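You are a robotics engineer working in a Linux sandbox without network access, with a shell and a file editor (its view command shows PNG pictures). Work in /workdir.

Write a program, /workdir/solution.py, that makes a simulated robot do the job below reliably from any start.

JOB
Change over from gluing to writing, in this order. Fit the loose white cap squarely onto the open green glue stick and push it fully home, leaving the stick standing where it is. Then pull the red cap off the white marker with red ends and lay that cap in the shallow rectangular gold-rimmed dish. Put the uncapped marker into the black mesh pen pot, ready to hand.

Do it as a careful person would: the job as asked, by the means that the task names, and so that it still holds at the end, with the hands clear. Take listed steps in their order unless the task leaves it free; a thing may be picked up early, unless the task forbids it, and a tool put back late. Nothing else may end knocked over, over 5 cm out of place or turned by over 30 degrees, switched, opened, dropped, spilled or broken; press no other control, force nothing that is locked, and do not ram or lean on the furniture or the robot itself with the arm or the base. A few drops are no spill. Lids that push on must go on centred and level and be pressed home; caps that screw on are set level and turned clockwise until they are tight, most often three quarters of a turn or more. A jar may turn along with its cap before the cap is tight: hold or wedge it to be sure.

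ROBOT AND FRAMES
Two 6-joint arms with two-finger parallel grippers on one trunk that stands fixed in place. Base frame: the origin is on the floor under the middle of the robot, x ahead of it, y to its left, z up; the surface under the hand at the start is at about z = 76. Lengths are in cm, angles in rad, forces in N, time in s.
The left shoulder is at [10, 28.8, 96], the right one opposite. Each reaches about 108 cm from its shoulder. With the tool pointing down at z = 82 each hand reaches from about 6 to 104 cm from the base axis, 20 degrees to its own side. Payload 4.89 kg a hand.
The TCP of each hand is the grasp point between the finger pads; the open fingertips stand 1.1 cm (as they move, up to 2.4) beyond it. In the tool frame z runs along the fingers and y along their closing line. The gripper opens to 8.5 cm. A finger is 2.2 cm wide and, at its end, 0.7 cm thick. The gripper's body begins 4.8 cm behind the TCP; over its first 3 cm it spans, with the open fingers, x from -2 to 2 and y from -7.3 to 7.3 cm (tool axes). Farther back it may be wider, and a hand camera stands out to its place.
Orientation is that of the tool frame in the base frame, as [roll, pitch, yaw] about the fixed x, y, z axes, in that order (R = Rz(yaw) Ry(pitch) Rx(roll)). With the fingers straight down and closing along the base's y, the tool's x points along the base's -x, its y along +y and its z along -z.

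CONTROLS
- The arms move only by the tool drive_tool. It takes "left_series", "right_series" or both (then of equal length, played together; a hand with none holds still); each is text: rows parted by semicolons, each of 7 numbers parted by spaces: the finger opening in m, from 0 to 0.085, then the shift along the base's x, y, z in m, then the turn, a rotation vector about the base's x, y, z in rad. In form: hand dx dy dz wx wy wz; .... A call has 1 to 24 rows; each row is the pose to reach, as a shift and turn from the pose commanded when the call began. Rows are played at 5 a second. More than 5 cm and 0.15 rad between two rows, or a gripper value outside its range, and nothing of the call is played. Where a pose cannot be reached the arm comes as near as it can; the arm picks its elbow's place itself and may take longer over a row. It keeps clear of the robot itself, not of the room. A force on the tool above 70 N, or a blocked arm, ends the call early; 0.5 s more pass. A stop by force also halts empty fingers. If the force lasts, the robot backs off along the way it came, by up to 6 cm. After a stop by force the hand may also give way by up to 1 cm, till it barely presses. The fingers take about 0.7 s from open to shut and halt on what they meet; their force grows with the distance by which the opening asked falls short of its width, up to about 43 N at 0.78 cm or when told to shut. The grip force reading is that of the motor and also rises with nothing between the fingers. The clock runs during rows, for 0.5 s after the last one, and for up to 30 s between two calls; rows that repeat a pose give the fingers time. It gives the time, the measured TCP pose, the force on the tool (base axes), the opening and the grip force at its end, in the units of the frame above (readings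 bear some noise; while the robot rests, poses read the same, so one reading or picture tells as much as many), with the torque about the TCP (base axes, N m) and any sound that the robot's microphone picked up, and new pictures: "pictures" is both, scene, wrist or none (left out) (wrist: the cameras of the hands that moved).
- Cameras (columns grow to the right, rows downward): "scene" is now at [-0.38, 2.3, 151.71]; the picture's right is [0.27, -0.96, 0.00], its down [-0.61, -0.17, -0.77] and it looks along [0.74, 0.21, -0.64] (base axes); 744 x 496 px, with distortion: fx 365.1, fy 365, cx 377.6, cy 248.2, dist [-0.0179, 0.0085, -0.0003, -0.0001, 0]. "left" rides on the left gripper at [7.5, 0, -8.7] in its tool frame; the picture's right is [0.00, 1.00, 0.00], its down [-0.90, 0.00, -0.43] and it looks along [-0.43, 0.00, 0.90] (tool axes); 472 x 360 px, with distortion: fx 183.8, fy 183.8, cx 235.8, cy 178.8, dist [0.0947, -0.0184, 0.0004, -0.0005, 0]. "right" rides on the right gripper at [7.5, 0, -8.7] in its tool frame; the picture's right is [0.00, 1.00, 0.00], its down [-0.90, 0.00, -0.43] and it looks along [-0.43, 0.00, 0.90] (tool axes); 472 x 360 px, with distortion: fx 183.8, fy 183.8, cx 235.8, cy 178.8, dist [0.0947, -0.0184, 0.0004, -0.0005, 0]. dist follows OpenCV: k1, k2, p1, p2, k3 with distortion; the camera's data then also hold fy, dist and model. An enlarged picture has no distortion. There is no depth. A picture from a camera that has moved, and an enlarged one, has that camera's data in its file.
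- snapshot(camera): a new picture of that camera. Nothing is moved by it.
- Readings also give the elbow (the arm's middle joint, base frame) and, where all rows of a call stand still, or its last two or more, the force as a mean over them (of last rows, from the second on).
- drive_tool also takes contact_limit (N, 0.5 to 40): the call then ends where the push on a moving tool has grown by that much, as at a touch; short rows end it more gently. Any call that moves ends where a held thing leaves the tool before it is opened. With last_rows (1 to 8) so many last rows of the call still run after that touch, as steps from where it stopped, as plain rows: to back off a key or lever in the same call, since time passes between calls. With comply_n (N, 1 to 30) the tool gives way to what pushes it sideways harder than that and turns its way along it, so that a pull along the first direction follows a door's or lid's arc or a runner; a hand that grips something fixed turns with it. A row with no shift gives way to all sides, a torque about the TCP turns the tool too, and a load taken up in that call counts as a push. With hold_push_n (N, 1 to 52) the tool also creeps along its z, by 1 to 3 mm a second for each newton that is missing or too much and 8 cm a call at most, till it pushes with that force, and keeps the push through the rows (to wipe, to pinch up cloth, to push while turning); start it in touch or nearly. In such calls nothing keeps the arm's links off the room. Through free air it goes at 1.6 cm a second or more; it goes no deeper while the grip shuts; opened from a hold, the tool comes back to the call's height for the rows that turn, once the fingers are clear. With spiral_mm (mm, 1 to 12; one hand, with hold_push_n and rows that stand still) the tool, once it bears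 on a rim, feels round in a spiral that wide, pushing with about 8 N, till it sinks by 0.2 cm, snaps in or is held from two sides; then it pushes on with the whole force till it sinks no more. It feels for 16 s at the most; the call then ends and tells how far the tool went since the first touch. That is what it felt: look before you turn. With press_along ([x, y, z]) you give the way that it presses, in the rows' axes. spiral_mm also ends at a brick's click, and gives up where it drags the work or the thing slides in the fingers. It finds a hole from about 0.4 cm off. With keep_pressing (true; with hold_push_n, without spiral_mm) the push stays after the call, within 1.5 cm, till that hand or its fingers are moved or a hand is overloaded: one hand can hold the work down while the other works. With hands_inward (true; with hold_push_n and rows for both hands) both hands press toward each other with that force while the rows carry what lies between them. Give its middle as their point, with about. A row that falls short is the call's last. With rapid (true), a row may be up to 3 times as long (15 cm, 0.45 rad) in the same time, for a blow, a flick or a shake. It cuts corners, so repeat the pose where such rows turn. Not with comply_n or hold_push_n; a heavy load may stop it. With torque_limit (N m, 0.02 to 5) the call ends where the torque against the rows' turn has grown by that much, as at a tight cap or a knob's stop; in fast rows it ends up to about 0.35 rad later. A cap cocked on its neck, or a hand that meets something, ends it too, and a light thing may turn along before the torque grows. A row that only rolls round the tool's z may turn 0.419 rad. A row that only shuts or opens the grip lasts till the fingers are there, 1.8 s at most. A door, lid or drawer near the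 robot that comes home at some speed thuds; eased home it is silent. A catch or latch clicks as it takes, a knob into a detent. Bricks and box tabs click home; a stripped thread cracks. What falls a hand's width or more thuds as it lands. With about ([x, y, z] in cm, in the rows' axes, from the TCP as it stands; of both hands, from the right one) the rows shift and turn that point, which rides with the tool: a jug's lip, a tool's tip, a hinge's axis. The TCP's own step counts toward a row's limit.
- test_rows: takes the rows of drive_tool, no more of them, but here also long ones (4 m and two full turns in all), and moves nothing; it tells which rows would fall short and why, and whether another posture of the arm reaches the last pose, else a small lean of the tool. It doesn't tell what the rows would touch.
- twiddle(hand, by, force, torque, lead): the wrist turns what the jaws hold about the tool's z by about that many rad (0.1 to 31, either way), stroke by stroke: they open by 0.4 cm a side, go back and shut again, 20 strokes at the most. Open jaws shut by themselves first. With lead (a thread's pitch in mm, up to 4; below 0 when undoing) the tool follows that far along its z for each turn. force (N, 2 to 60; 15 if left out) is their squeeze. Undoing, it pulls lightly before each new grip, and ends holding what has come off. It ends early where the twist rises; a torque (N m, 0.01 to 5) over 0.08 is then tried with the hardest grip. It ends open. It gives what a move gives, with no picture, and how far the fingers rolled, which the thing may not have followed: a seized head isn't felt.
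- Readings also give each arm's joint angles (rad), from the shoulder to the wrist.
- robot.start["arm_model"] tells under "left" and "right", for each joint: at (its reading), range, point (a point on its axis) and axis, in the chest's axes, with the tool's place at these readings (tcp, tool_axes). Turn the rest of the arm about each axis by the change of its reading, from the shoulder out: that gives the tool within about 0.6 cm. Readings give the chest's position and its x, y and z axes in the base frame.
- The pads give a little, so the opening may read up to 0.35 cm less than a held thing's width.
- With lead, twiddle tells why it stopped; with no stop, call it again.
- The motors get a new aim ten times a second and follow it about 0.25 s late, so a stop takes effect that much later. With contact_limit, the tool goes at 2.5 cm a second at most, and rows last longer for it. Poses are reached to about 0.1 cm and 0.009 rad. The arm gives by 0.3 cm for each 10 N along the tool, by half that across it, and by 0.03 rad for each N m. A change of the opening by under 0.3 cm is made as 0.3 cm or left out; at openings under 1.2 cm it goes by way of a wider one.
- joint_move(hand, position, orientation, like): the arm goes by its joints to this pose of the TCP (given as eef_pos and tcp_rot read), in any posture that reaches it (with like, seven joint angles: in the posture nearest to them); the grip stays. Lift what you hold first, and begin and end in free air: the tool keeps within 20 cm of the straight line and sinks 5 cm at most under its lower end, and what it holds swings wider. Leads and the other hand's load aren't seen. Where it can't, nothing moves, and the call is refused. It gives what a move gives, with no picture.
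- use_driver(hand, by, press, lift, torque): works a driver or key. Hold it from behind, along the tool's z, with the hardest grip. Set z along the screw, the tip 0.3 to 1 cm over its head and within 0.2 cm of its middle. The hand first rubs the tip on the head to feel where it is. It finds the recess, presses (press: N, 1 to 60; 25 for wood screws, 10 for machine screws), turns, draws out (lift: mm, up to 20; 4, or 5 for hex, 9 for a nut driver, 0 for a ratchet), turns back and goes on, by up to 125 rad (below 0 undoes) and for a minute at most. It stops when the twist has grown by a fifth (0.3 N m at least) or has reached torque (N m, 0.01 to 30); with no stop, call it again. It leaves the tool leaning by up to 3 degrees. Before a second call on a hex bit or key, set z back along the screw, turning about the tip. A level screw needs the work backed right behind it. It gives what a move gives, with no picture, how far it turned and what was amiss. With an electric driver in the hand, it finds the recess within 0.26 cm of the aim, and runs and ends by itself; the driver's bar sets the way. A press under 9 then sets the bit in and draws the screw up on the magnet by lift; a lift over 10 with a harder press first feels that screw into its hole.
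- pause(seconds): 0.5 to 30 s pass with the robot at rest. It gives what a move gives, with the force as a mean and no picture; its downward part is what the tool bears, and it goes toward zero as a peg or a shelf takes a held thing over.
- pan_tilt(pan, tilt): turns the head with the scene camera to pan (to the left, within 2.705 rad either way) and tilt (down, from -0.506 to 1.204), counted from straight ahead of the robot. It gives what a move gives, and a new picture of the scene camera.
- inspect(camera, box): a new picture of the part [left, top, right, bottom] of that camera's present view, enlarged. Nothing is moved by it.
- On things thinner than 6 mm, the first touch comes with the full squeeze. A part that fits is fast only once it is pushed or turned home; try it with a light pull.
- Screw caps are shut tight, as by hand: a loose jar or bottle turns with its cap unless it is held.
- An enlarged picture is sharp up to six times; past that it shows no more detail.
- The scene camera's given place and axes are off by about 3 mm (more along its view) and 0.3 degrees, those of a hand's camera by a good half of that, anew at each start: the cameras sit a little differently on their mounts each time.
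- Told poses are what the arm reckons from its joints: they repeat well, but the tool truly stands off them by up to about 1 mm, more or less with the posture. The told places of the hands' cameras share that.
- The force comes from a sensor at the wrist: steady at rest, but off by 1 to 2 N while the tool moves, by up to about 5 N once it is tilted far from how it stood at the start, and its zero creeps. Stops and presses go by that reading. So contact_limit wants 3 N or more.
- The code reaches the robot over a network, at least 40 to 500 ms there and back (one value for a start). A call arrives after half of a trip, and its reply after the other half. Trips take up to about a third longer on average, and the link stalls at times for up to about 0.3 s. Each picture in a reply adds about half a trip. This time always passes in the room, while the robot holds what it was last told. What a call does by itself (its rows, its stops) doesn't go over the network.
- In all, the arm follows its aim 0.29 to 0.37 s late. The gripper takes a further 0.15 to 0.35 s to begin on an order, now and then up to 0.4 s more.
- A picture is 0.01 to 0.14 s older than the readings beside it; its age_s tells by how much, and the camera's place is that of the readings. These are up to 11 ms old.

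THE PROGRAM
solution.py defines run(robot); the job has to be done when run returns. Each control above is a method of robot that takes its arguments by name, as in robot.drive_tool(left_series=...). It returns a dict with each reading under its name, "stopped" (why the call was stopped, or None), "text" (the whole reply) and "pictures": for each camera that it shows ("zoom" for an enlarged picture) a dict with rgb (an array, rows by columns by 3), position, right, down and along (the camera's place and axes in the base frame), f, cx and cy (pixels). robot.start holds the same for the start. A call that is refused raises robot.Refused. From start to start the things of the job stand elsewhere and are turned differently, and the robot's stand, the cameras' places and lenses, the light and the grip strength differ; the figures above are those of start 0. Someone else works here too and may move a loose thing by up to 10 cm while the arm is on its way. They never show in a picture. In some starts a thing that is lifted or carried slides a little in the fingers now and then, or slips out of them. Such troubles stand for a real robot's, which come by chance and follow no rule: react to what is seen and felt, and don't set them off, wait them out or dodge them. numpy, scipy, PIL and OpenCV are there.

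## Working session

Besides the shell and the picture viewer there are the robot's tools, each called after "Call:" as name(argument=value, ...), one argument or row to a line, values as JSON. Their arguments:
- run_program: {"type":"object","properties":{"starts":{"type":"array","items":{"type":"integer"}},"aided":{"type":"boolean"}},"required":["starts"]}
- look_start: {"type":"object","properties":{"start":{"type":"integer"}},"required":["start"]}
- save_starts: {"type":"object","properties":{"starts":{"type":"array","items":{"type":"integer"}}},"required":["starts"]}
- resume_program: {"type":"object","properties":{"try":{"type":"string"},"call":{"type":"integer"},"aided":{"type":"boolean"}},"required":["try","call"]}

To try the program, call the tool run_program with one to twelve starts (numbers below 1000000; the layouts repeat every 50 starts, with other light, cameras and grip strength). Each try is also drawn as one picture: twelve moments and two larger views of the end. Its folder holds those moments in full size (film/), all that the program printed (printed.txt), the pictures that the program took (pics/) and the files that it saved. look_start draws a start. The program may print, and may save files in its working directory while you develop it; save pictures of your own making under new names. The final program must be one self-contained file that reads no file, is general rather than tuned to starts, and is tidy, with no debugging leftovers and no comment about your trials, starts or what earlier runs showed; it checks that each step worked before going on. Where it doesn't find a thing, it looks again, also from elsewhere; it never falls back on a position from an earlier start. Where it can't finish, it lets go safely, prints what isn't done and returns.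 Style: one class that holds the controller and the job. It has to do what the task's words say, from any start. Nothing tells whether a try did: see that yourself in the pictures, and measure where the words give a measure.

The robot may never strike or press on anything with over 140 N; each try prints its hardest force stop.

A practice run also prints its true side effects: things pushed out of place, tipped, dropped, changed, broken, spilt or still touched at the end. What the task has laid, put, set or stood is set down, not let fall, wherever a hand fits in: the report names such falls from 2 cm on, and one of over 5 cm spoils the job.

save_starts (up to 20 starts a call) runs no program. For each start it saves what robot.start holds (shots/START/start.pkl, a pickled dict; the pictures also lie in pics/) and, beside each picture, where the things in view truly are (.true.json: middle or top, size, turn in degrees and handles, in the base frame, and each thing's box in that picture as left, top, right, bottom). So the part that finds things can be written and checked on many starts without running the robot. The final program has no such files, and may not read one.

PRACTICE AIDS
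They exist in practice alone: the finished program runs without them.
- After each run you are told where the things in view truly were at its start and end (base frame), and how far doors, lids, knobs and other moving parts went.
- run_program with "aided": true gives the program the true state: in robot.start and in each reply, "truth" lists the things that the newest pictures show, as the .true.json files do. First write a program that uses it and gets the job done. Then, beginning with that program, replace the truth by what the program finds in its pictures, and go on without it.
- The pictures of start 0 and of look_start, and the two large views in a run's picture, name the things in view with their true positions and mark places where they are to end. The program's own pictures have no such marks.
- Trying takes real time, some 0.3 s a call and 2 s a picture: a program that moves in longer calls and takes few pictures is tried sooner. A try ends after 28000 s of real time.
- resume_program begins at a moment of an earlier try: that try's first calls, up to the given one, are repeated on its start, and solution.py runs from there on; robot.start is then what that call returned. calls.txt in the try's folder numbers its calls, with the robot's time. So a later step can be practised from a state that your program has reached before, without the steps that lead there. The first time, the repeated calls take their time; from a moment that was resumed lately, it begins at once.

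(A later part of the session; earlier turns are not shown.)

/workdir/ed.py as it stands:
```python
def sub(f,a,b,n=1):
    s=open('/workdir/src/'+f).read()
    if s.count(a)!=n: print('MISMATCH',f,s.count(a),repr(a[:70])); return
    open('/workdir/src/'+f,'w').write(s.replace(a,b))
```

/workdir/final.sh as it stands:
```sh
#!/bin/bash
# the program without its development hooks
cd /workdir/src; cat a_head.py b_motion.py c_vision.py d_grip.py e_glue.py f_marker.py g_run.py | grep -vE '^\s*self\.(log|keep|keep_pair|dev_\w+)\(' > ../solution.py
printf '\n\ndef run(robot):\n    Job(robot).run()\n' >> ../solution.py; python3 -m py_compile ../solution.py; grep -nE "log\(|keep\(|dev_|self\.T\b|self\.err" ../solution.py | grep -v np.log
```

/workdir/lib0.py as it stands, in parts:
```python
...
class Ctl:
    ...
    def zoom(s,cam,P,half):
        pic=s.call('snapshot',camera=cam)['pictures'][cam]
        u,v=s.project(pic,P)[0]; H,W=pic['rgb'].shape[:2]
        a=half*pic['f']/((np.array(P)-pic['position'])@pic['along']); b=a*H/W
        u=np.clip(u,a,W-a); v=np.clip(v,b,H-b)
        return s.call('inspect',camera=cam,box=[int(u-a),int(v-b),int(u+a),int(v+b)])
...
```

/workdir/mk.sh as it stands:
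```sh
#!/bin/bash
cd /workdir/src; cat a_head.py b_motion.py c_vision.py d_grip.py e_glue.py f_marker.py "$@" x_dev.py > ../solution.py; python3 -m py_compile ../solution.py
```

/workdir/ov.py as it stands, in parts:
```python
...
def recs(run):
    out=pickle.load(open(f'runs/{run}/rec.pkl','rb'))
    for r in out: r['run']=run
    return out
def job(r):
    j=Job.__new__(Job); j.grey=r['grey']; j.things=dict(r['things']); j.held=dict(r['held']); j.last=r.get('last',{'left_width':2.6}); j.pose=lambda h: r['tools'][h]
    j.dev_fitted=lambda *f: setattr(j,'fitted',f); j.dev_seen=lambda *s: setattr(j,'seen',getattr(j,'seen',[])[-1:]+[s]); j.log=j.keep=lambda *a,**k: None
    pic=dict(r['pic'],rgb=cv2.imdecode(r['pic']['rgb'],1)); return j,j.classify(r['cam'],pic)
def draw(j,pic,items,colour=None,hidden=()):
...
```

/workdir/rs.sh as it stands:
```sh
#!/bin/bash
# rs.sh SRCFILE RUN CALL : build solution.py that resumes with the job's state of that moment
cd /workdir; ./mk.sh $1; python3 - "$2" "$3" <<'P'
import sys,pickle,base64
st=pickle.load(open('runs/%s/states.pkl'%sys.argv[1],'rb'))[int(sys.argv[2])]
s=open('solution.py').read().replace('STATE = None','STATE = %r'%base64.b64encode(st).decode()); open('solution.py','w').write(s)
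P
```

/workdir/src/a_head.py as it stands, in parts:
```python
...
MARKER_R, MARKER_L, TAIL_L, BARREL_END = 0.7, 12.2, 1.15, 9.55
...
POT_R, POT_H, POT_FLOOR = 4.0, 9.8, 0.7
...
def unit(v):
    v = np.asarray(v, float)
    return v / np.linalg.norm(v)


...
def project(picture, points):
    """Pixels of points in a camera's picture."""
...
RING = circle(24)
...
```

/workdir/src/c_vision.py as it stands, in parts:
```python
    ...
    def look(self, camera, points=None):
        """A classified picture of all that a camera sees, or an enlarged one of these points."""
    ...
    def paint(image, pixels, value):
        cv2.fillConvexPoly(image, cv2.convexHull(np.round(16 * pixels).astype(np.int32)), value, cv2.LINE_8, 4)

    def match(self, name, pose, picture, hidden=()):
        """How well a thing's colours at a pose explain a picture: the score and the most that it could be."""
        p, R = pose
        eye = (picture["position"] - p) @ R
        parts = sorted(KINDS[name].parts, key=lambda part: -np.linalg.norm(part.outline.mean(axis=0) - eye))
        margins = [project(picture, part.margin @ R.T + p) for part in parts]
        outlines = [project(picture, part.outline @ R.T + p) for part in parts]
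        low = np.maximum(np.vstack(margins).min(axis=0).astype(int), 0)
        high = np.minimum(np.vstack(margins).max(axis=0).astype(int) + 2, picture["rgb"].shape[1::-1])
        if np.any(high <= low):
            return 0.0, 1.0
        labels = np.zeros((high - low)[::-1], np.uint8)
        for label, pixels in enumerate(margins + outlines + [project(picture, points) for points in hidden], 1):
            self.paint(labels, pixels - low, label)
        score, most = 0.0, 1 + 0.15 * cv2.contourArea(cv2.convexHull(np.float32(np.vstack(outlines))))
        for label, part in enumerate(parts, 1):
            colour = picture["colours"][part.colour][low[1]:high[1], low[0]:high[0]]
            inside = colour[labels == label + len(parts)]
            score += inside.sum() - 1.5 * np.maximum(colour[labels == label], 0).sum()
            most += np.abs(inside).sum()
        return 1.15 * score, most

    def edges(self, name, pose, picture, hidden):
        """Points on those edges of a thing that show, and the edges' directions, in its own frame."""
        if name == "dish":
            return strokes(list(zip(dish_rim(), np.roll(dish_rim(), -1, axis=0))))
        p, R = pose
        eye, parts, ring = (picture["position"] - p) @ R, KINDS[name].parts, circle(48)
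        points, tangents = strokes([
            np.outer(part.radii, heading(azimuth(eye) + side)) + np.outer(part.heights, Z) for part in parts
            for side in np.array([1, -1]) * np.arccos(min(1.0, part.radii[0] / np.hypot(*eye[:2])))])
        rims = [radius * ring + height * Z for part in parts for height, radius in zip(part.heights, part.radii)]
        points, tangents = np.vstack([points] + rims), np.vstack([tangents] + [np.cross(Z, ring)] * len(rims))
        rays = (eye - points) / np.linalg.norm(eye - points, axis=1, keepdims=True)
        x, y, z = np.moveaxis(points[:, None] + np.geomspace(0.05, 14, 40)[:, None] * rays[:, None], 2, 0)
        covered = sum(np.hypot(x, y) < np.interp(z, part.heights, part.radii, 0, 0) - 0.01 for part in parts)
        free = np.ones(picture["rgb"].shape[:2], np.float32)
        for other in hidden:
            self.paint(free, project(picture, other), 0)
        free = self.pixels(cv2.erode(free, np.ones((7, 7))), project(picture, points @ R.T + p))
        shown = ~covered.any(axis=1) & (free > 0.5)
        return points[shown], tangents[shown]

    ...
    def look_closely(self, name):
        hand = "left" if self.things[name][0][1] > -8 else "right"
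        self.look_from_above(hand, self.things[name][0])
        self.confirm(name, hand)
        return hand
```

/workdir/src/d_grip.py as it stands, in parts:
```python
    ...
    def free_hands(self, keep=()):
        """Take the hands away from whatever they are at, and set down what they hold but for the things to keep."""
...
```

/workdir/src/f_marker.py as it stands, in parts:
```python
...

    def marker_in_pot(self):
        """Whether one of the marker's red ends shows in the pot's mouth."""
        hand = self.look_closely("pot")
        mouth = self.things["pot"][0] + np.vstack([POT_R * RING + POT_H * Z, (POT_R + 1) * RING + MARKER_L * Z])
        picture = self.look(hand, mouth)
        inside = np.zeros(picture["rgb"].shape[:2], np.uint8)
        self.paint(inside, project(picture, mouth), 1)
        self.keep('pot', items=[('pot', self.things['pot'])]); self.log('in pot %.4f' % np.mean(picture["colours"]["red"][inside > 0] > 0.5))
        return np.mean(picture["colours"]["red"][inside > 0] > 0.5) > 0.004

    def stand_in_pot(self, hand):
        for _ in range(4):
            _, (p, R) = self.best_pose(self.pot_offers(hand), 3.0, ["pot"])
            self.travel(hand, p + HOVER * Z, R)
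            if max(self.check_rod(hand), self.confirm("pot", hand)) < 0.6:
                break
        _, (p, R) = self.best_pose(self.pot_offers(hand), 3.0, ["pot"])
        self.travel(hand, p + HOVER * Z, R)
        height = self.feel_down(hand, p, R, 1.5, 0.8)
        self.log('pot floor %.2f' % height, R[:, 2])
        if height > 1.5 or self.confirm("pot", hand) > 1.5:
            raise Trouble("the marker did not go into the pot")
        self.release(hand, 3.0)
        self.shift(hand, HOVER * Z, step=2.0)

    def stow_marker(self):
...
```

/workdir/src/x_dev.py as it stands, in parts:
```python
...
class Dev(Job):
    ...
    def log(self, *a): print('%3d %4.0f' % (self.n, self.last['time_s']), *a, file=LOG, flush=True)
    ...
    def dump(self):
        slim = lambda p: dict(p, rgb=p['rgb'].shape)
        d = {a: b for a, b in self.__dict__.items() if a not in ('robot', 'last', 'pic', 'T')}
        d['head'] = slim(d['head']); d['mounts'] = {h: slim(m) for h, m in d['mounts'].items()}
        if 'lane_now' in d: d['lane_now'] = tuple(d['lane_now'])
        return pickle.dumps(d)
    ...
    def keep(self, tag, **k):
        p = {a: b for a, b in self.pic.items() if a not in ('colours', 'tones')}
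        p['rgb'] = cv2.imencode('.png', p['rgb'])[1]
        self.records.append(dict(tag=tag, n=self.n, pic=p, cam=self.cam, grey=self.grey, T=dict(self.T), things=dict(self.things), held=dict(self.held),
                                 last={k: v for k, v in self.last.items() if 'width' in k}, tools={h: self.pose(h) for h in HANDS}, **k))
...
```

```bash
cd /workdir && python3 - <<'EOF'
from ed import sub
sub('f_marker.py','[inside > 0] > 0.5) > 0.004','[inside > 0] > 0.5) > 0.007')
EOF
cp -r src old/src_v11; ./final.sh; python3 - <<'EOF'
import ast,re
s=open('/workdir/solution.py').read(); L=s.split('\n')
print(len(L), max(map(len,L)))
t=ast.parse(s)
names=[n.id for n in ast.walk(t) if isinstance(n,ast.Name)]+[n.attr for n in ast.walk(t) if isinstance(n,ast.Attribute)]
from collections import Counter
c=Counter(names)
print('unused defs',[n.name for n in ast.walk(t) if isinstance(n,(ast.FunctionDef,ast.ClassDef)) and c[n.name]==0])
print('unused consts',[k for k,v in c.items() if k.isupper() and v==1])
# locals that are set but never read
for f in ast.walk(t):
    if isinstance(f,ast.FunctionDef):
        st={n.id for n in ast.walk(f) if isinstance(n,ast.Name) and isinstance(n.ctx,ast.Store)}|{a.arg for a in f.args.args}
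        ld={n.id for n in ast.walk(f) if isinstance(n,ast.Name) and isinstance(n.ctx,ast.Load)}
        u=st-ld-{'_'}
        if u: print(f.name,u)
EOF
grep -nE "open\(|pickle|truth|start ?[0-9]|TODO|debug" solution.py; grep -n "#" solution.py | cut -c1-150; tail -32 solution.py
```

```text
1565 120
unused defs ['__init__']
unused consts ['LINE_8', 'INTER_LINEAR']
29:TRUNK_R, FOLDED = 28.0, 2.62  # a wrist nearer to the robot's axis, or an elbow bent more, may meet the robot itself
37:CLUTTER = 78.6  # the flat things on the craft mat are no higher than this
41:GAP = 1.12  # drawn out this far, the cap is off its seat and only hangs on the nose
42:THREADED = {"bare marker": MARKER_L - BARREL_END - GAP, "pencil": 2.5}  # how far a carrier's point goes into the cap
43:DEEP = 3.5  # how far past the dish's rim the nib goes where the arm allows
44:VIEWS = (-4.5, 5.5)  # the camera looks into the dish from this far to either side of that way
46:WOOD = np.array([0.15, -0.245])  # the table's red and blue over green, as logarithms
164:# For each end of a rod: where along it its red has a border, and on which side of that the red is.
195:        self.things = {}  # poses of the things that stand or lie free, by name
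196:        self.held = {}  # for a hand: the name of what it holds and its pose in the tool's frame
197:        self.marker = "marker"  # its name, which changes when the cap comes off
198:        self.carrier = None  # the rod, hand and grip that bring the red cap to the dish
199:        self.cap_loose = False  # whether that cap is off the marker and not yet on its carrier
200:        self.pencil_place = None  # where the pencil belongs, while it is borrowed
219:    # ---- kinematics: the left arm is the mirror image of the right one ----
273:    # ---- clearance ----
323:    # ---- motion ----
454:    # ---- seeing ----
670:        # The other hand, or the gloss on a pencil that is held in its middle, hides where its red ends.
739:        # A lid or cap counts as showing its mouth only where the bore's edge is plain to see.
811:    # ---- picking up and setting down ----
913:            cost += 1 - {"pencil": 1, "lid": -1}.get(name, 0) * R[0, 2]  # lying so, it is easily picked up again
951:    # ---- the glue stick ----
1057:    # ---- the marker, from hand to hand ----
1156:    # ---- a cap that lies on the table ----
1264:    # ---- the dish ----
1453:            if leaning:  # the pencil's thin point has to meet the lip's very edge
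1479:    # ---- the pen pot ----
1535:    # ---- the job ----
1545:            except Exception as trouble:  # whatever it was, the hands are still to be cleared
            raise Trouble("the marker is not in the pot")

    # ---- the job ----

    def persist(self, step, keep=()):
        """Try a step until it works, clearing up after each trouble; tells whether it did."""
        for attempt in range(ATTEMPTS):
            try:
                if attempt:
                    self.free_hands(keep)
                step()
                return True
            except Exception as trouble:  # whatever it was, the hands are still to be cleared
                print("Trouble:", trouble)
        return False

    def run(self):
        capped = self.persist(self.cap_glue)
        laid = capped and self.persist(self.uncap_marker, keep=("bare marker", "pencil"))
        returned = not self.pencil_place or self.persist(self.return_pencil)
        stowed = laid and self.persist(self.stow_marker, keep=("bare marker",))
        cleared = self.persist(self.free_hands)
        undone = [words for done, words in ((capped, "push the white cap home on the glue stick"),
                                            (laid, "lay the marker's red cap in the dish"),
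                                            (returned, "put the pencil back"),
                                            (stowed, "put the uncapped marker into the pen pot"),
                                            (cleared, "clear the hands")) if not done]
        print("Not done: " + "; ".join(undone) if undone else "Done.")


def run(robot):
    Job(robot).run()
```

Call:
run_program(
  starts=[538],
)

```text
start 538: the program ran to its end; ended at 202 s after 107 calls; force stops 0; side effects: none; picture: runs/071_start538/film.png
truly, at the start (base frame, cm): glue stick middle [59.8, 6.1, 80.1], turned -142.0 degrees; red marker middle [65.1, 4.1, 76.8], turned 0.0 degrees; gold-rimmed dish middle [120.8, -4.3, 77.1], turned -90.0 degrees; pen pot middle [78.3, -48.6, 80.9], turned -13.0 degrees; glue stick cap middle [67.0, 22.0, 77.3], turned -90.0 degrees; red marker cap middle [65.2, 9.4, 76.8], turned 0.0 degrees
truly, at the end (base frame, cm): glue stick middle [59.9, 6.1, 80.1], turned -143.0 degrees; red marker middle [76.8, -48.8, 82.1], turned -155.0 degrees; gold-rimmed dish middle [120.8, -4.3, 77.1], turned -90.0 degrees; pen pot middle [78.3, -48.6, 80.9], turned -13.0 degrees
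truly, parts that move: swing-out ruler turns from 0 (shut) to 90 (open) degrees: 0 at the start, 0 to 0 on the way, 0 at the end; trimmer rail turns from 0 (shut) to 100 (open) degrees: -0 at the start, -0 to -0 on the way, -0 at the end; red ink pad lid turns from 0 (shut) to 150 (open) degrees: -0 at the start, -0 to -0 on the way, -0 at the end; tape runner cover turns from 0 (shut) to 105 (open) degrees: -0 at the start, -0 to -0 on the way, -0 at the end; width stop slides from 0 (shut) to 90 (open) mm: 0 at the start, 0 to 0 on the way, -0 at the end; blue ink pad lid turns from 0 (shut) to 150 (open) degrees: -0 at the start, -0 to -0 on the way, -0 at the end
Done.
```

Call:
run_program(
  starts=[40,41,42,43,44,45,46,47,48,49],
)

```text
start 40: the program ran to its end; ended at 239 s after 117 calls; force stops 0; side effects: none; picture: runs/072_start40/film.png
truly, at the start (base frame, cm): glue stick middle [70.7, 7.6, 80.1], turned -124.0 degrees; red marker middle [65.1, 9.1, 76.8], turned 0.0 degrees; gold-rimmed dish middle [120.8, 0.7, 77.1], turned -90.0 degrees; pen pot middle [75.1, -38.3, 80.9], turned -142.0 degrees; glue stick cap middle [67.0, 27.0, 77.3], turned -90.0 degrees; red marker cap middle [65.2, 14.4, 76.8], turned 0.0 degrees; gold button middle [87.8, -8.9, 76.8], turned -56.0 degrees; gold button middle [88.5, -8.0, 77.1], turned 63.0 degrees; gold button middle [88.6, -7.0, 77.4], turned 97.0 degrees; brown chipboard tag middle [91.0, -31.0, 76.1], turned -83.0 degrees
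truly, at the end (base frame, cm): glue stick middle [70.8, 7.6, 80.1], turned -125.0 degrees; red marker middle [76.3, -39.7, 82.3], turned -89.0 degrees; gold-rimmed dish middle [120.8, 0.7, 77.1], turned -90.0 degrees; pen pot middle [75.1, -38.3, 80.9], turned -142.0 degrees
truly, parts that move: swing-out ruler turns from 0 (shut) to 90 (open) degrees: 0 at the start, 0 to 0 on the way, 0 at the end; trimmer rail turns from 0 (shut) to 100 (open) degrees: -0 at the start, -0 to -0 on the way, -0 at the end; tape runner cover turns from 0 (shut) to 105 (open) degrees: -0 at the start, -0 to -0 on the way, -0 at the end; width stop slides from 0 (shut) to 90 (open) mm: 0 at the start, 0 to 0 on the way, 0 at the end
Done.

start 41: the program ran to its end; ended at 197 s after 103 calls; force stops 0; side effects: none; picture: runs/072_start41/film.png
truly, at the start (base frame, cm): glue stick middle [52.2, 18.1, 80.1], turned 55.0 degrees; red marker middle [65.1, 9.1, 76.8], turned 0.0 degrees; gold-rimmed dish middle [120.8, 0.7, 77.1], turned -90.0 degrees; pen pot middle [52.2, -19.6, 80.9], turned 125.0 degrees; glue stick cap middle [67.0, 27.0, 77.3], turned -90.0 degrees; red marker cap middle [65.2, 14.4, 76.8], turned 0.0 degrees; orange wheel-print strip middle [95.6, 38.6, 76.5], its own corners [[87.5, 44.6, 76.4], [102.3, 30.8, 76.5], [103.8, 32.5, 76.5], [89.0, 46.3, 76.4]], 100% lying open; big sheet of black cardstock middle [95.2, 30.2, 76.6], its own corners [[89.8, 47.1, 76.4], [77.6, 32.7, 76.3], [100.6, 13.4, 77.7], [112.8, 27.7, 76.5]], 100% lying open
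truly, at the end (base frame, cm): glue stick middle [52.3, 18.1, 80.1], turned 55.0 degrees; red marker middle [53.6, -18.7, 82.2], turned -125.0 degrees; gold-rimmed dish middle [120.8, 0.7, 77.1], turned -90.0 degrees; pen pot middle [52.2, -19.6, 80.9], turned 125.0 degrees
truly, parts that move: swing-out ruler turns from 0 (shut) to 90 (open) degrees: 0 at the start, 0 to 0 on the way, 0 at the end; trimmer rail turns from 0 (shut) to 100 (open) degrees: -0 at the start, -0 to -0 on the way, -0 at the end; width stop slides from 0 (shut) to 90 (open) mm: 0 at the start, 0 to 0 on the way, 0 at the end
Done.

start 42: the program ran to its end; ended at 197 s after 106 calls; force stops 0; side effects: none; picture: runs/072_start42/film.png
truly, at the start (base frame, cm): glue stick middle [65.1, 39.8, 80.1], turned -106.0 degrees; red marker middle [60.1, 9.1, 76.8], turned 0.0 degrees; gold-rimmed dish middle [115.8, 0.7, 77.1], turned -90.0 degrees; pen pot middle [62.0, -44.7, 80.9], turned -56.0 degrees; glue stick cap middle [62.0, 27.0, 77.3], turned -90.0 degrees; red marker cap middle [60.2, 14.4, 76.8], turned 0.0 degrees
truly, at the end (base frame, cm): glue stick middle [65.2, 39.8, 80.1], turned -106.0 degrees; red marker middle [63.7, -44.6, 82.2], turned -156.0 degrees; gold-rimmed dish middle [115.8, 0.7, 77.1], turned -90.0 degrees; pen pot middle [62.0, -44.7, 80.9], turned -56.0 degrees
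truly, parts that move: swing-out ruler turns from 0 (shut) to 90 (open) degrees: 0 at the start, 0 to 0 on the way, 0 at the end; trimmer rail turns from 0 (shut) to 100 (open) degrees: -0 at the start, -0 to -0 on the way, -0 at the end; tape runner cover turns from 0 (shut) to 105 (open) degrees: -0 at the start, -0 to -0 on the way, -0 at the end; width stop slides from 0 (shut) to 90 (open) mm: 0 at the start, 0 to 0 on the way, 0 at the end
Done.

start 43: the program ran to its end; ended at 221 s after 105 calls; force stops 0; side effects: none; picture: runs/072_start43/film.png
truly, at the start (base frame, cm): glue stick middle [60.8, 22.5, 80.1], turned -1.0 degrees; red marker middle [65.1, 4.1, 76.8], turned 0.0 degrees; gold-rimmed dish middle [120.8, -4.3, 77.1], turned -90.0 degrees; pen pot middle [58.9, -18.6, 80.9], turned -102.0 degrees
truly, at the end (base frame, cm): glue stick middle [60.8, 22.5, 80.1], turned 0.0 degrees; red marker middle [60.3, -17.9, 82.2], turned -125.0 degrees; gold-rimmed dish middle [120.8, -4.3, 77.1], turned -90.0 degrees; pen pot middle [58.9, -18.6, 80.9], turned -102.0 degrees
truly, parts that move: swing-out ruler turns from 0 (shut) to 90 (open) degrees: 0 at the start, 0 to 0 on the way, 0 at the end; trimmer rail turns from 0 (shut) to 100 (open) degrees: -0 at the start, -0 to -0 on the way, -0 at the end; tape runner cover turns from 0 (shut) to 105 (open) degrees: -0 at the start, -0 to -0 on the way, -0 at the end; width stop slides from 0 (shut) to 90 (open) mm: 0 at the start, 0 to 0 on the way, 0 at the end
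Done.

start 44: the program ran to its end; ended at 190 s after 105 calls; force stops 0; side effects: none; picture: runs/072_start44/film.png
truly, at the start (base frame, cm): glue stick middle [57.3, 13.9, 80.1], turned -141.0 degrees; red marker middle [65.1, 9.1, 76.8], turned 0.0 degrees; gold-rimmed dish middle [120.8, 0.7, 77.1], turned -90.0 degrees; pen pot middle [56.9, -19.0, 80.9], turned 47.0 degrees; glue stick cap middle [67.0, 27.0, 77.3], turned -90.0 degrees; red marker cap middle [65.2, 14.4, 76.8], turned 0.0 degrees
truly, at the end (base frame, cm): glue stick middle [57.5, 13.9, 80.1], turned -142.0 degrees; red marker middle [58.0, -17.8, 82.2], turned -120.0 degrees; gold-rimmed dish middle [120.8, 0.7, 77.1], turned -90.0 degrees; pen pot middle [56.9, -19.0, 80.9], turned 48.0 degrees
truly, parts that move: swing-out ruler turns from 0 (shut) to 90 (open) degrees: 0 at the start, 0 to 0 on the way, 0 at the end; trimmer rail turns from 0 (shut) to 100 (open) degrees: -0 at the start, -0 to -0 on the way, -0 at the end; tape runner cover turns from 0 (shut) to 105 (open) degrees: -0 at the start, -0 to -0 on the way, -0 at the end; width stop slides from 0 (shut) to 90 (open) mm: 0 at the start, 0 to 0 on the way, 0 at the end
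Done.

start 45: the program ran to its end; ended at 324 s after 152 calls; force stops 0; side effects: none; picture: runs/072_start45/film.png
truly, at the start (base frame, cm): glue stick middle [52.8, 12.3, 80.1], turned 153.0 degrees; red marker middle [65.1, 14.1, 76.8], turned 0.0 degrees; gold-rimmed dish middle [120.8, 5.7, 77.1], turned -90.0 degrees; pen pot middle [75.6, -14.4, 80.9], turned 141.0 degrees; glue stick cap middle [67.0, 32.0, 77.3], turned -90.0 degrees; red marker cap middle [65.2, 19.4, 76.8], turned 0.0 degrees
truly, at the end (base frame, cm): glue stick middle [52.8, 12.3, 80.1], turned 153.0 degrees; red marker middle [74.0, -15.0, 82.2], turned 62.0 degrees; gold-rimmed dish middle [120.8, 5.7, 77.1], turned -90.0 degrees; pen pot middle [75.6, -14.4, 80.9], turned 141.0 degrees
truly, parts that move: swing-out ruler turns from 0 (shut) to 90 (open) degrees: 0 at the start, 0 to 0 on the way, 0 at the end; trimmer rail turns from 0 (shut) to 100 (open) degrees: -0 at the start, -0 to -0 on the way, -0 at the end; tape runner cover turns from 0 (shut) to 105 (open) degrees: -0 at the start, -0 to -0 on the way, -0 at the end; width stop slides from 0 (shut) to 90 (open) mm: 0 at the start, 0 to 0 on the way, 0 at the end
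Trouble: the lid has slid in the fingers
Trouble: the lid has slid in the fingers
Done.

start 46: the program ran to its end; ended at 297 s after 126 calls; force stops 0; side effects: none; picture: runs/072_start46/film.png
truly, at the start (base frame, cm): glue stick middle [68.2, 34.1, 80.1], turned 55.0 degrees; red marker middle [70.1, 9.1, 76.8], turned 0.0 degrees; gold-rimmed dish middle [125.8, 0.7, 77.1], turned -90.0 degrees; pen pot middle [81.2, -39.5, 80.9], turned 175.0 degrees; glue stick cap middle [72.0, 27.0, 77.3], turned -90.0 degrees
truly, at the end (base frame, cm): glue stick middle [68.3, 34.1, 80.1], turned 55.0 degrees; red marker middle [82.0, -41.0, 82.3], turned -83.0 degrees; gold-rimmed dish middle [125.8, 0.7, 77.1], turned -90.0 degrees; pen pot middle [81.2, -39.5, 80.9], turned 175.0 degrees
truly, parts that move: swing-out ruler turns from 0 (shut) to 90 (open) degrees: 0 at the start, 0 to 0 on the way, 0 at the end; trimmer rail turns from 0 (shut) to 100 (open) degrees: -0 at the start, -0 to -0 on the way, -0 at the end; red ink pad lid turns from 0 (shut) to 150 (open) degrees: -0 at the start, -0 to -0 on the way, -0 at the end; blue ink pad lid turns from 0 (shut) to 150 (open) degrees: -0 at the start, -0 to -0 on the way, -0 at the end; width stop slides from 0 (shut) to 90 (open) mm: 0 at the start, 0 to 0 on the way, 0 at the end
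Done.

start 47: the program ran to its end; ended at 248 s after 117 calls; force stops 0; side effects: none; picture: runs/072_start47/film.png
truly, at the start (base frame, cm): glue stick middle [62.5, 3.4, 80.1], turned 133.0 degrees; red marker middle [70.1, 9.1, 76.8], turned 0.0 degrees; gold-rimmed dish middle [125.8, 0.7, 77.1], turned -90.0 degrees; pen pot middle [72.3, -37.5, 80.9], turned 130.0 degrees; glue stick cap middle [72.0, 27.0, 77.3], turned -90.0 degrees; red marker cap middle [70.2, 14.4, 76.8], turned 0.0 degrees
truly, at the end (base frame, cm): glue stick middle [62.6, 3.4, 80.1], turned 130.0 degrees; red marker middle [72.4, -37.7, 81.5], turned -5.0 degrees; gold-rimmed dish middle [125.8, 0.7, 77.1], turned -90.0 degrees; pen pot middle [72.3, -37.5, 80.9], turned 130.0 degrees
truly, parts that move: swing-out ruler turns from 0 (shut) to 90 (open) degrees: 0 at the start, 0 to 0 on the way, 0 at the end; trimmer rail turns from 0 (shut) to 100 (open) degrees: -0 at the start, -0 to -0 on the way, -0 at the end; width stop slides from 0 (shut) to 90 (open) mm: 0 at the start, 0 to 0 on the way, 0 at the end
Done.

start 48: the program ran to its end; ended at 206 s after 106 calls; force stops 0; side effects: none; picture: runs/072_start48/film.png
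truly, at the start (base frame, cm): glue stick middle [56.9, 10.4, 80.1], turned 130.0 degrees; red marker middle [65.1, 9.1, 76.8], turned 0.0 degrees; gold-rimmed dish middle [120.8, 0.7, 77.1], turned -90.0 degrees; pen pot middle [62.6, -24.3, 80.9], turned -135.0 degrees; glue stick cap middle [67.0, 27.0, 77.3], turned -90.0 degrees; red marker cap middle [65.2, 14.4, 76.8], turned 0.0 degrees
truly, at the end (base frame, cm): glue stick middle [56.9, 10.4, 80.1], turned 129.0 degrees; red marker middle [63.7, -23.2, 82.1], turned -127.0 degrees; gold-rimmed dish middle [120.8, 0.7, 77.1], turned -90.0 degrees; pen pot middle [62.6, -24.3, 80.9], turned -135.0 degrees
truly, parts that move: swing-out ruler turns from 0 (shut) to 90 (open) degrees: 0 at the start, 0 to 0 on the way, 0 at the end; trimmer rail turns from 0 (shut) to 100 (open) degrees: -0 at the start, -0 to -0 on the way, -0 at the end; width stop slides from 0 (shut) to 90 (open) mm: 0 at the start, 0 to 0 on the way, 0 at the end
Done.

start 49: the program ran to its end; ended at 195 s after 104 calls; force stops 0; side effects: none; picture: runs/072_start49/film.png
truly, at the start (base frame, cm): glue stick middle [63.9, 36.7, 80.1], turned -106.0 degrees; red marker middle [65.1, 9.1, 76.8], turned 0.0 degrees; gold-rimmed dish middle [120.8, 0.7, 77.1], turned -90.0 degrees; pen pot middle [63.8, -24.8, 80.9], turned -26.0 degrees; glue stick cap middle [67.0, 27.0, 77.3], turned -90.0 degrees
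truly, at the end (base frame, cm): glue stick middle [64.0, 36.7, 80.1], turned -107.0 degrees; red marker middle [73.9, -24.7, 76.7], turned 168.0 degrees; gold-rimmed dish middle [120.8, 0.7, 77.1], turned -90.0 degrees; pen pot middle [63.8, -24.8, 80.9], turned -26.0 degrees
truly, parts that move: swing-out ruler turns from 0 (shut) to 90 (open) degrees: 0 at the start, 0 to 0 on the way, 0 at the end; trimmer rail turns from 0 (shut) to 100 (open) degrees: -0 at the start, -0 to -0 on the way, -0 at the end; tape runner cover turns from 0 (shut) to 105 (open) degrees: -0 at the start, -0 to -0 on the way, -0 at the end; width stop slides from 0 (shut) to 90 (open) mm: 0 at the start, 0 to 0 on the way, 0 at the end
Trouble: the bare marker slipped out of the fingers
Done.
```

```bash
cd /workdir; ls runs/072_start40; ls runs/072_start40/pics | tr '\n' ' '; cat runs/072_start40/pics/$(ls runs/072_start40/pics | grep json | tail -1)
```

```text
calls.txt
film
film.png
pics
printed.txt
solution.py
000_left.json 000_left.png 000_right.json 000_right.png 000_scene.json 000_scene.png 004_scene.json 004_scene.png 005_scene.json 005_scene.png 006_zoom.json 006_zoom.png 007_scene.json 007_scene.png 008_zoom.json 008_zoom.png 009_scene.json 009_scene.png 010_zoom.json 010_zoom.png 011_scene.json 011_scene.png 012_zoom.json 012_zoom.png 015_zoom.json 015_zoom.png 023_zoom.json 023_zoom.png 025_zoom.json 025_zoom.png 033_zoom.json 033_zoom.png 036_scene.json 036_scene.png 037_zoom.json 037_zoom.png 038_zoom.json 038_zoom.png 039_scene.json 039_scene.png 040_zoom.json 040_zoom.png 041_zoom.json 041_zoom.png 044_zoom.json 044_zoom.png 048_zoom.json 048_zoom.png 054_zoom.json 054_zoom.png 061_zoom.json 061_zoom.png 062_zoom.json 062_zoom.png 068_zoom.json 068_zoom.png 072_zoom.json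 072_zoom.png 078_zoom.json 078_zoom.png 081_zoom.json 081_zoom.png 093_zoom.json 093_zoom.png 094_zoom.json 094_zoom.png 095_zoom.json 095_zoom.png 098_zoom.json 098_zoom.png 104_zoom.json 104_zoom.png 105_zoom.json 105_zoom.png 107_zoom.json 107_zoom.png 108_zoom.json 108_zoom.png 110_zoom.json 110_zoom.png 111_zoom.json 111_zoom.png 112_zoom.json 112_zoom.png 115_zoom.json 115_zoom.png 120_zoom.json 120_zoom.png 127_zoom.json 127_zoom.png 128_zoom.json 128_zoom.png 133_zoom.json 133_zoom.png 137_zoom.json 137_zoom.png 138_zoom.json 138_zoom.png {"position": [67.84, -38.8, 104.8], "right": [-0.0585, 0.9982, -0.0006], "down": [0.9008, 0.053, 0.4308], "along": [0.4302, 0.0247, -0.9024], "f": 557.4, "cx": 238.1, "cy": 214.9, "age_s": 0.036}
```

```bash
cd /workdir && f=$(ls runs/072_start49/pics/*zoom.png | tail -1); echo $f; python3 - <<'EOF'
import cv2,glob,numpy as np
ims=[cv2.imread(sorted(glob.glob(f'runs/072_start{s}/pics/*zoom.png'))[-1]) for s in (49,48,47,40)]
cv2.imwrite('v/m.png',np.vstack([np.hstack(ims[:2]),np.hstack(ims[2:])]))
EOF
```

```text
runs/072_start49/pics/122_zoom.png
```

View /workdir/v/m.png

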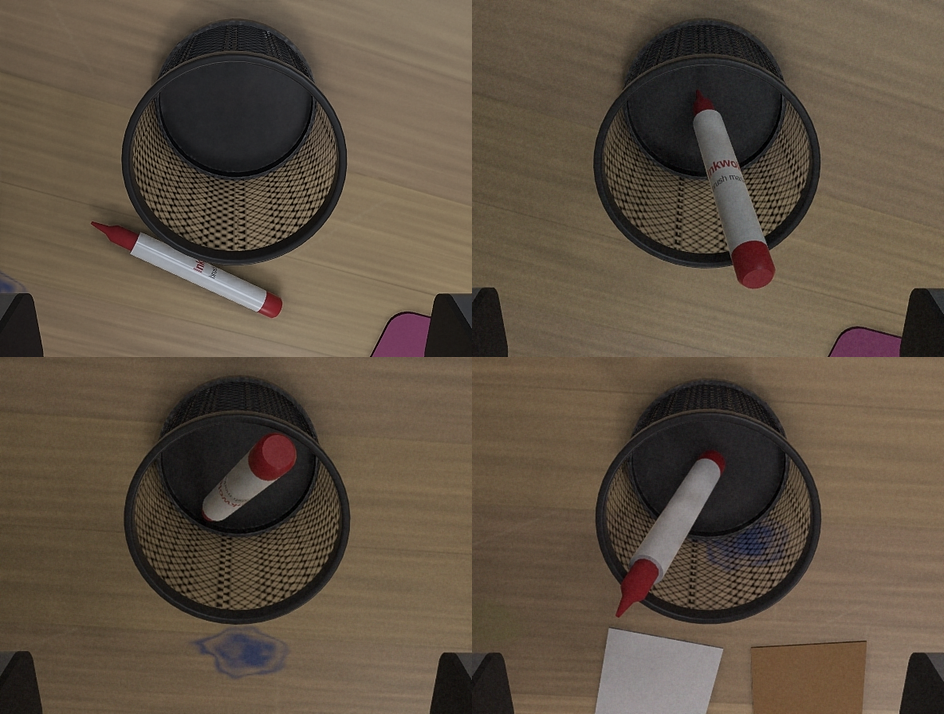

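```bash
cd /workdir && cat > t70.py <<'EOF'
from ov import *
import glob,os
rows=[]; ims=[]
for d in sorted(glob.glob('runs/0[3-7]*')):
    if not os.path.exists(d+'/rec.pkl'): continue
    try: R=recs(d[5:])
    except Exception as e: continue
    for r in R:
        if r['tag']!='pot': continue
        j,p=job(r); pot=r['things']['pot'][0]
        t=r['T'].get('red marker'); inside=t is not None and t['centre'][2]>79
        def region(pts):
            m=np.zeros(p['rgb'].shape[:2],np.uint8); j.paint(m,project(p,pts),1); return m>0
        mouth=region(pot+np.vstack([POT_R*RING+POT_H*Z,(POT_R+1)*RING+MARKER_L*Z]))
        floor=region(pot+(POT_R-0.8)*RING+POT_FLOOR*Z)
        light=p['tones'][...,2][floor]; red=p['colours']['red'][floor]>0.5
        base=np.percentile(light,50)
        elev=np.degrees(np.arcsin(unit(p['position']-pot)[2]))
        rows.append((inside,np.mean(p['colours']['red'][mouth]>0.5),np.mean(p['colours']['dark'][floor]<0),np.mean((light>base+0.5)|red),elev,d[5:],r['n']))
        ims.append(draw(j,p,[]))
pickle.dump((rows,ims),open('/tmp/pot.pkl','wb'))
for ins in (True,False):
    a=[r for r in rows if r[0]==ins]; print(ins,len(a))
    for k in (1,2,3,4): print('  ',k,np.round(np.percentile([r[k] for r in a],[0,3,10,50,90,100]),4).tolist())
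print(*sorted([r for r in rows if r[0]],key=lambda r:r[3])[:5],sep='\n'); print(*sorted([r for r in rows if not r[0]],key=lambda r:-r[3])[:4],sep='\n')
EOF
python3 t70.py | sed -E 's/np.float64\(([0-9]+\.[0-9]{1,3})[0-9]*\)/\1/g'
```

```text
True 119
   1 [0.0156, 0.0223, 0.024, 0.0263, 0.0273, 0.0359]
   2 [0.0486, 0.0945, 0.1133, 0.1831, 0.2592, 0.3156]
   3 [0.1104, 0.1191, 0.1374, 0.2007, 0.2841, 0.3199]
   4 [74.07, 74.4385, 74.8141, 75.4212, 75.9479, 76.9939]
False 29
   1 [0.0, 0.0, 0.0, 0.0, 0.0017, 0.0018]
   2 [0.0, 0.0, 0.0, 0.0, 0.0, 0.0]
   3 [0.0, 0.0, 0.0, 0.0, 0.0, 0.0001]
   4 [72.246, 73.6357, 74.0884, 75.1442, 76.2072, 77.0072]
(True, 0.026, 0.107, 0.110, 76.955, '066_start514', 122)
(True, 0.035, 0.106, 0.112, 75.421, '039_start7', 105)
(True, 0.025, 0.094, 0.114, 75.173, '041_start22', 139)
(True, 0.027, 0.094, 0.114, 75.157, '042_start32', 138)
(True, 0.026, 0.048, 0.122, 74.367, '064_start3', 156)
(False, 0.0, 0.0, np.float64(8.318083513558476e-05), 76.236, '041_start21', 107)
(False, 0.0, 0.0, 0.0, 72.245, '039_start13', 120)
(False, 0.0, 0.0, 0.0, 74.018, '039_start13', 132)
(False, 0.0, 0.0, 0.0, 73.900, '039_start13', 158)
```

```bash
cd /workdir && python3 - <<'EOF'
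from ed import sub
s=open('src/f_marker.py').read()
a=s.index('    def marker_in_pot(self):'); b=s.index('    def stand_in_pot(')
s=s[:a]+'''    def marker_in_pot(self):
        """Whether a red end shows in the pot's mouth, and the marker hides a part of the pot's dark floor."""
        hand = self.look_closely("pot")
        mouth = self.things["pot"][0] + np.vstack([POT_R * RING + POT_H * Z, (POT_R + 1) * RING + MARKER_L * Z])
        floor = self.things["pot"][0] + (POT_R - 0.8) * RING + POT_FLOOR * Z
        picture = self.look(hand, np.vstack([mouth, floor]))
        in_mouth, on_floor = (self.region(picture, points) for points in (mouth, floor))
        red, light = picture["colours"]["red"] > 0.5, picture["tones"][..., 2]
        covered = red | (light > np.median(light[on_floor]) + 0.5)
        self.keep('pot', items=[('pot', self.things['pot'])]); self.log('in pot %.4f %.3f' % (red[in_mouth].mean(), covered[on_floor].mean()))
        return red[in_mouth].mean() > 0.007 and covered[on_floor].mean() > 0.03

'''+s[b:]
open('src/f_marker.py','w').write(s)
sub('c_vision.py','''    def match(self, name''','''    def region(self, picture, points):
        """Which pixels of a picture lie within these points."""
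        mask = np.zeros(picture["rgb"].shape[:2], np.uint8)
        self.paint(mask, project(picture, points), 1)
        return mask > 0

    def match(self, name''')
sub('c_vision.py','''        free = np.ones(picture["rgb"].shape[:2], np.float32)
        for other in hidden:
            self.paint(free''','''        free = np.ones(picture["rgb"].shape[:2], np.float32)
        for other in hidden:
            self.paint(free''')
EOF
./mk.sh g_run.py
```

```text
(no output)
```

Call:
run_program(
  starts=[49,45],
  aided=true,
)

```text
start 49: the program ran to its end; ended at 265 s after 139 calls; force stops 0; side effects: none; picture: runs/073_start49/film.png
truly, at the start (base frame, cm): glue stick middle [63.9, 36.7, 80.1], turned -106.0 degrees; red marker middle [65.1, 9.1, 76.8], turned 0.0 degrees; gold-rimmed dish middle [120.8, 0.7, 77.1], turned -90.0 degrees; pen pot middle [63.8, -24.8, 80.9], turned -26.0 degrees; glue stick cap middle [67.0, 27.0, 77.3], turned -90.0 degrees
truly, at the end (base frame, cm): glue stick middle [64.0, 36.7, 80.1], turned -107.0 degrees; red marker middle [63.7, -24.9, 81.5], turned 142.0 degrees; gold-rimmed dish middle [120.8, 0.7, 77.1], turned -90.0 degrees; pen pot middle [63.8, -24.8, 80.9], turned -26.0 degrees
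truly, parts that move: swing-out ruler turns from 0 (shut) to 90 (open) degrees: 0 at the start, 0 to 0 on the way, 0 at the end; trimmer rail turns from 0 (shut) to 100 (open) degrees: -0 at the start, -0 to -0 on the way, -0 at the end; tape runner cover turns from 0 (shut) to 105 (open) degrees: -0 at the start, -0 to -0 on the way, -0 at the end; width stop slides from 0 (shut) to 90 (open) mm: 0 at the start, 0 to 0 on the way, 0 at the end
Trouble: the marker slipped out of the fingers
Done.

start 45: the program ran to its end; ended at 336 s after 154 calls; force stops 0; side effects: none; picture: runs/073_start45/film.png
truly, at the start (base frame, cm): glue stick middle [52.8, 12.3, 80.1], turned 153.0 degrees; red marker middle [65.1, 14.1, 76.8], turned 0.0 degrees; gold-rimmed dish middle [120.8, 5.7, 77.1], turned -90.0 degrees; pen pot middle [75.6, -14.4, 80.9], turned 141.0 degrees; glue stick cap middle [67.0, 32.0, 77.3], turned -90.0 degrees; red marker cap middle [65.2, 19.4, 76.8], turned 0.0 degrees
truly, at the end (base frame, cm): glue stick middle [52.9, 12.3, 80.1], turned 153.0 degrees; red marker middle [74.1, -14.9, 82.1], turned 59.0 degrees; gold-rimmed dish middle [120.8, 5.7, 77.1], turned -90.0 degrees; pen pot middle [75.6, -14.4, 80.9], turned 141.0 degrees
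truly, parts that move: swing-out ruler turns from 0 (shut) to 90 (open) degrees: 0 at the start, 0 to 0 on the way, 0 at the end; trimmer rail turns from 0 (shut) to 100 (open) degrees: -0 at the start, -0 to -0 on the way, -0 at the end; tape runner cover turns from 0 (shut) to 105 (open) degrees: -0 at the start, -0 to -0 on the way, -0 at the end; width stop slides from 0 (shut) to 90 (open) mm: 0 at the start, 0 to 0 on the way, 0 at the end
Done.
```

```bash
cd /workdir && ./sm.sh 073; sed -n '/inset/,$p' runs/073_start49/log.txt | cut -c1-170 | head -40; grep -B3 TROUBLE runs/073_start45/log.txt | cut -c1-170
```

```text
== 073_start45: 23 touch -0.36; left 1.8 0.35; 63 hold marker m0.35 q1.0 e0.2; gap 0.99; lane 15/3.5; stri (1.6 2.5 78.20) 120; q 0.77; push (2.4 2.7 78.10) 113; q 0.83; push (2.2 2.7 78.10) 114; q 0.74; 116 hold bare m0.50 q1.0 e0.2; push (2.1 2.7 78.10) 116; q 0.78; push (2.6 2.9 77.40) 90; q 0.83; 135 inset 2.80; 138 hold bare m0.35 q1.0 e0.1; 142 pot floor -0.23; in pot 0.0258 0.181
== 073_start49: 23 touch 0.16; 33 dish scene q 0.50 s 2 REJ e14.7; right 1.8 0.35; 54 TROUBLE the marker slipped out of the fingers; right 1.8 0.35; gap 1.14; lane 15/3.5; stri; q 0.87; 122 inset 3.28; 128 pot floor -0.32; in pot 0.0234 0.266
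122  226 inset 3.28 [118.66  -3.8   77.55]
124  235 hold right bare marker moved 0.00 q 1.00 (0.00 -0.10) [-0.02 -0.    0.67] ang 19.9 err [-0.04  0.04 -0.01] tilt 171
125  235 measure pot right q 0.61 s 82 z [0. 0. 1.]  [-0.01 -0.    0.  ] tilt 0
128  246     stopped in row 14 (right hand): the force on the tool changed by as much as was asked; the
128  246 pot floor -0.32 [-0.41 -0.24 -0.88]
129  246 measure pot right q 0.55 s 71 z [0. 0. 1.]  [0.02 0.02 0.  ] tilt 0
134  256 measure pot right q 0.36 s 84 z [0. 0. 1.]  [-0.11  0.02  0.  ] tilt 0
135  256 in pot 0.0234 0.266
139  265 cpu 13
```

```bash
cd /workdir && tail -20 runs/072_start49/calls.txt | tr '\n' ';'; cat > src/t_ex.py <<'EOF'

    def run(self):
        self.held = {}
        self.free_hands()
        self.stow_marker()
        self.free_hands()
EOF
./rs.sh t_ex.py 073_start49 123
```

```text
85 158.3 s inspect;86 161.0 s drive_tool;87 161.1 s inspect;88 161.4 s inspect;89 169.1 s drive_tool;90 170.5 s drive_tool;91 171.9 s drive_tool;92 173.8 s drive_tool;93 178.0 s drive_tool;94 180.3 s drive_tool;95 181.4 s pan_tilt;96 181.6 s inspect;97 181.9 s inspect;98 186.2 s drive_tool;99 186.3 s inspect;100 186.6 s inspect;101 188.1 s drive_tool;102 189.1 s drive_tool;103 190.9 s drive_tool;104 195.2 s drive_tool;
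```

Call:
resume_program(
  try="072_start49",
  call=89,
  aided=true,
)

```text
start 49: the program ran to its end; ended at 287 s after 67 calls; force stops 0; side effects: none; picture: runs/074_start49/film.png
truly, at the start (base frame, cm): glue stick middle [63.9, 36.7, 80.1], turned -106.0 degrees; red marker middle [65.1, 9.1, 76.8], turned 0.0 degrees; gold-rimmed dish middle [120.8, 0.7, 77.1], turned -90.0 degrees; pen pot middle [63.8, -24.8, 80.9], turned -26.0 degrees; glue stick cap middle [67.0, 27.0, 77.3], turned -90.0 degrees
truly, at the end (base frame, cm): glue stick middle [64.0, 36.7, 80.1], turned -107.0 degrees; red marker middle [64.6, -23.4, 82.2], turned -28.0 degrees; gold-rimmed dish middle [120.8, 0.7, 77.1], turned -90.0 degrees; pen pot middle [63.8, -24.8, 80.9], turned -26.0 degrees
truly, parts that move: swing-out ruler turns from 0 (shut) to 90 (open) degrees: 0 at the start, 0 to 0 on the way, 0 at the end; trimmer rail turns from 0 (shut) to 100 (open) degrees: -0 at the start, -0 to -0 on the way, -0 at the end; tape runner cover turns from 0 (shut) to 105 (open) degrees: -0 at the start, -0 to -0 on the way, -0 at the end; width stop slides from 0 (shut) to 90 (open) mm: 0 at the start, 0 to 0 on the way, 0 at the end
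```

```bash
cd /workdir && cut -c1-170 runs/074*/log.txt | head -40
```

```text
130  181 measure capped stick scene q 0.94 s 94 z [0. 0. 1.]  [0.45 0.34 0.05] tilt 0
131  181 measure pot scene q 0.58 s 82 z [0. 0. 1.]  [0.19 0.11 0.  ] tilt 0
133  186 measure pot right q 0.56 s 82 z [0. 0. 1.]  [-0.09  0.05  0.  ] tilt 0
134  186 in pot 0.0137 0.000
137  192 measure capped stick scene q 0.94 s 94 z [0. 0. 1.]  [0.46 0.34 0.05] tilt 0
138  192 measure pot scene q 0.59 s 82 z [0. 0. 1.]  [0.19 0.11 0.  ] tilt 0
140  192 measure bare marker scene q 0.82 s 110 z [-0.22 -0.98  0.  ]  [0.12 0.16 0.  ] tilt 90
143  203 measure pot left q 0.43 s 55 z [0. 0. 1.] REJECT [-0.01 -0.03  0.  ] tilt 0
145  203 measure pot left q 0.06 s 3 z [0. 0. 1.] REJECT [11.3  16.94  0.  ] tilt 0
146  203 measure pot left q 0.00 s 0 z [0. 0. 1.] REJECT [ 1.73 13.64  0.  ] tilt 0
147  203 measure pot left q 0.00 s 0 z [0. 0. 1.] REJECT [-3.61 16.3   0.  ] tilt 0
148  203 measure pot left q 0.00 s 0 z [0. 0. 1.] REJECT [23.56 10.97  0.  ] tilt 0
149  203 measure pot left q 0.00 s 0 z [0. 0. 1.] REJECT [22.08  7.49  0.  ] tilt 0
150  203 measure pot left q 0.43 s 54 z [0. 0. 1.] REJECT [-0.04 -0.03  0.  ] tilt 0
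151  203 measure pot left q 0.00 s 0 z [0. 0. 1.] REJECT [-8.44 19.64  0.  ] tilt 0
152  203 measure pot left q 0.30 s 2 z [0. 0. 1.] REJECT [14.08 16.85  0.  ] tilt 0
153  203 measure pot left q 0.44 s 41 z [0. 0. 1.] REJECT [-0.03 -0.03  0.  ] tilt 0
154  203 measure pot left q 0.17 s 5 z [0. 0. 1.] REJECT [-20.51   7.69   0.  ] tilt 0
155  203 measure bare marker left q 0.90 s 129 z [-0.21 -0.98  0.  ]  [ 0.06 -0.    0.  ] tilt 90
158  216 take left bare marker w 1.39 F 37.8 [ 0.04 -0.    0.  ] tilt 90
160  219 hold left bare marker moved 0.00 q 0.00 (-3.50 0.00) [-7.49  0.   -1.79] ang 61.5 err [-0.02  0.08 -0.03] tilt 90
160  219 meeting [56. -6. 93.] [ 0.7   0.72 -0.  ]
163  228 hold left bare marker moved 0.00 q 0.00 (-3.50 0.05) [-7.49  0.   -1.79] ang 61.5 err [-0.01 -0.05  0.01] tilt 90
167  239 take right bare marker w 1.39 F 37.6 [ 0.02 -0.06  0.01] tilt 90
168  239 hold right bare marker moved 0.00 q 0.00 (-0.05 -3.50) [-0.01 -0.    1.  ] ang 22.9 err [ 0.02 -0.06  0.01] tilt 90
175  256 hold right bare marker moved 0.35 q 1.00 (-0.10 -0.35) [0.07 0.   1.07] ang 19.6 err [-0.08 -0.07  0.04] tilt 169
176  256 measure pot right q 0.62 s 82 z [0. 0. 1.]  [0.03 0.03 0.  ] tilt 0
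179  267     stopped in row 13 (right hand): the force on the tool changed by as much as was asked; the
179  267 pot floor -0.25 [-0.29 -0.31 -0.91]
180  267 measure pot right q 0.43 s 74 z [0. 0. 1.]  [-0.2  -0.18  0.  ] tilt 0
185  278 measure pot right q 0.48 s 81 z [0. 0. 1.]  [-0.07  0.01  0.  ] tilt 0
186  278 in pot 0.0269 0.132
190  287 cpu 4
```

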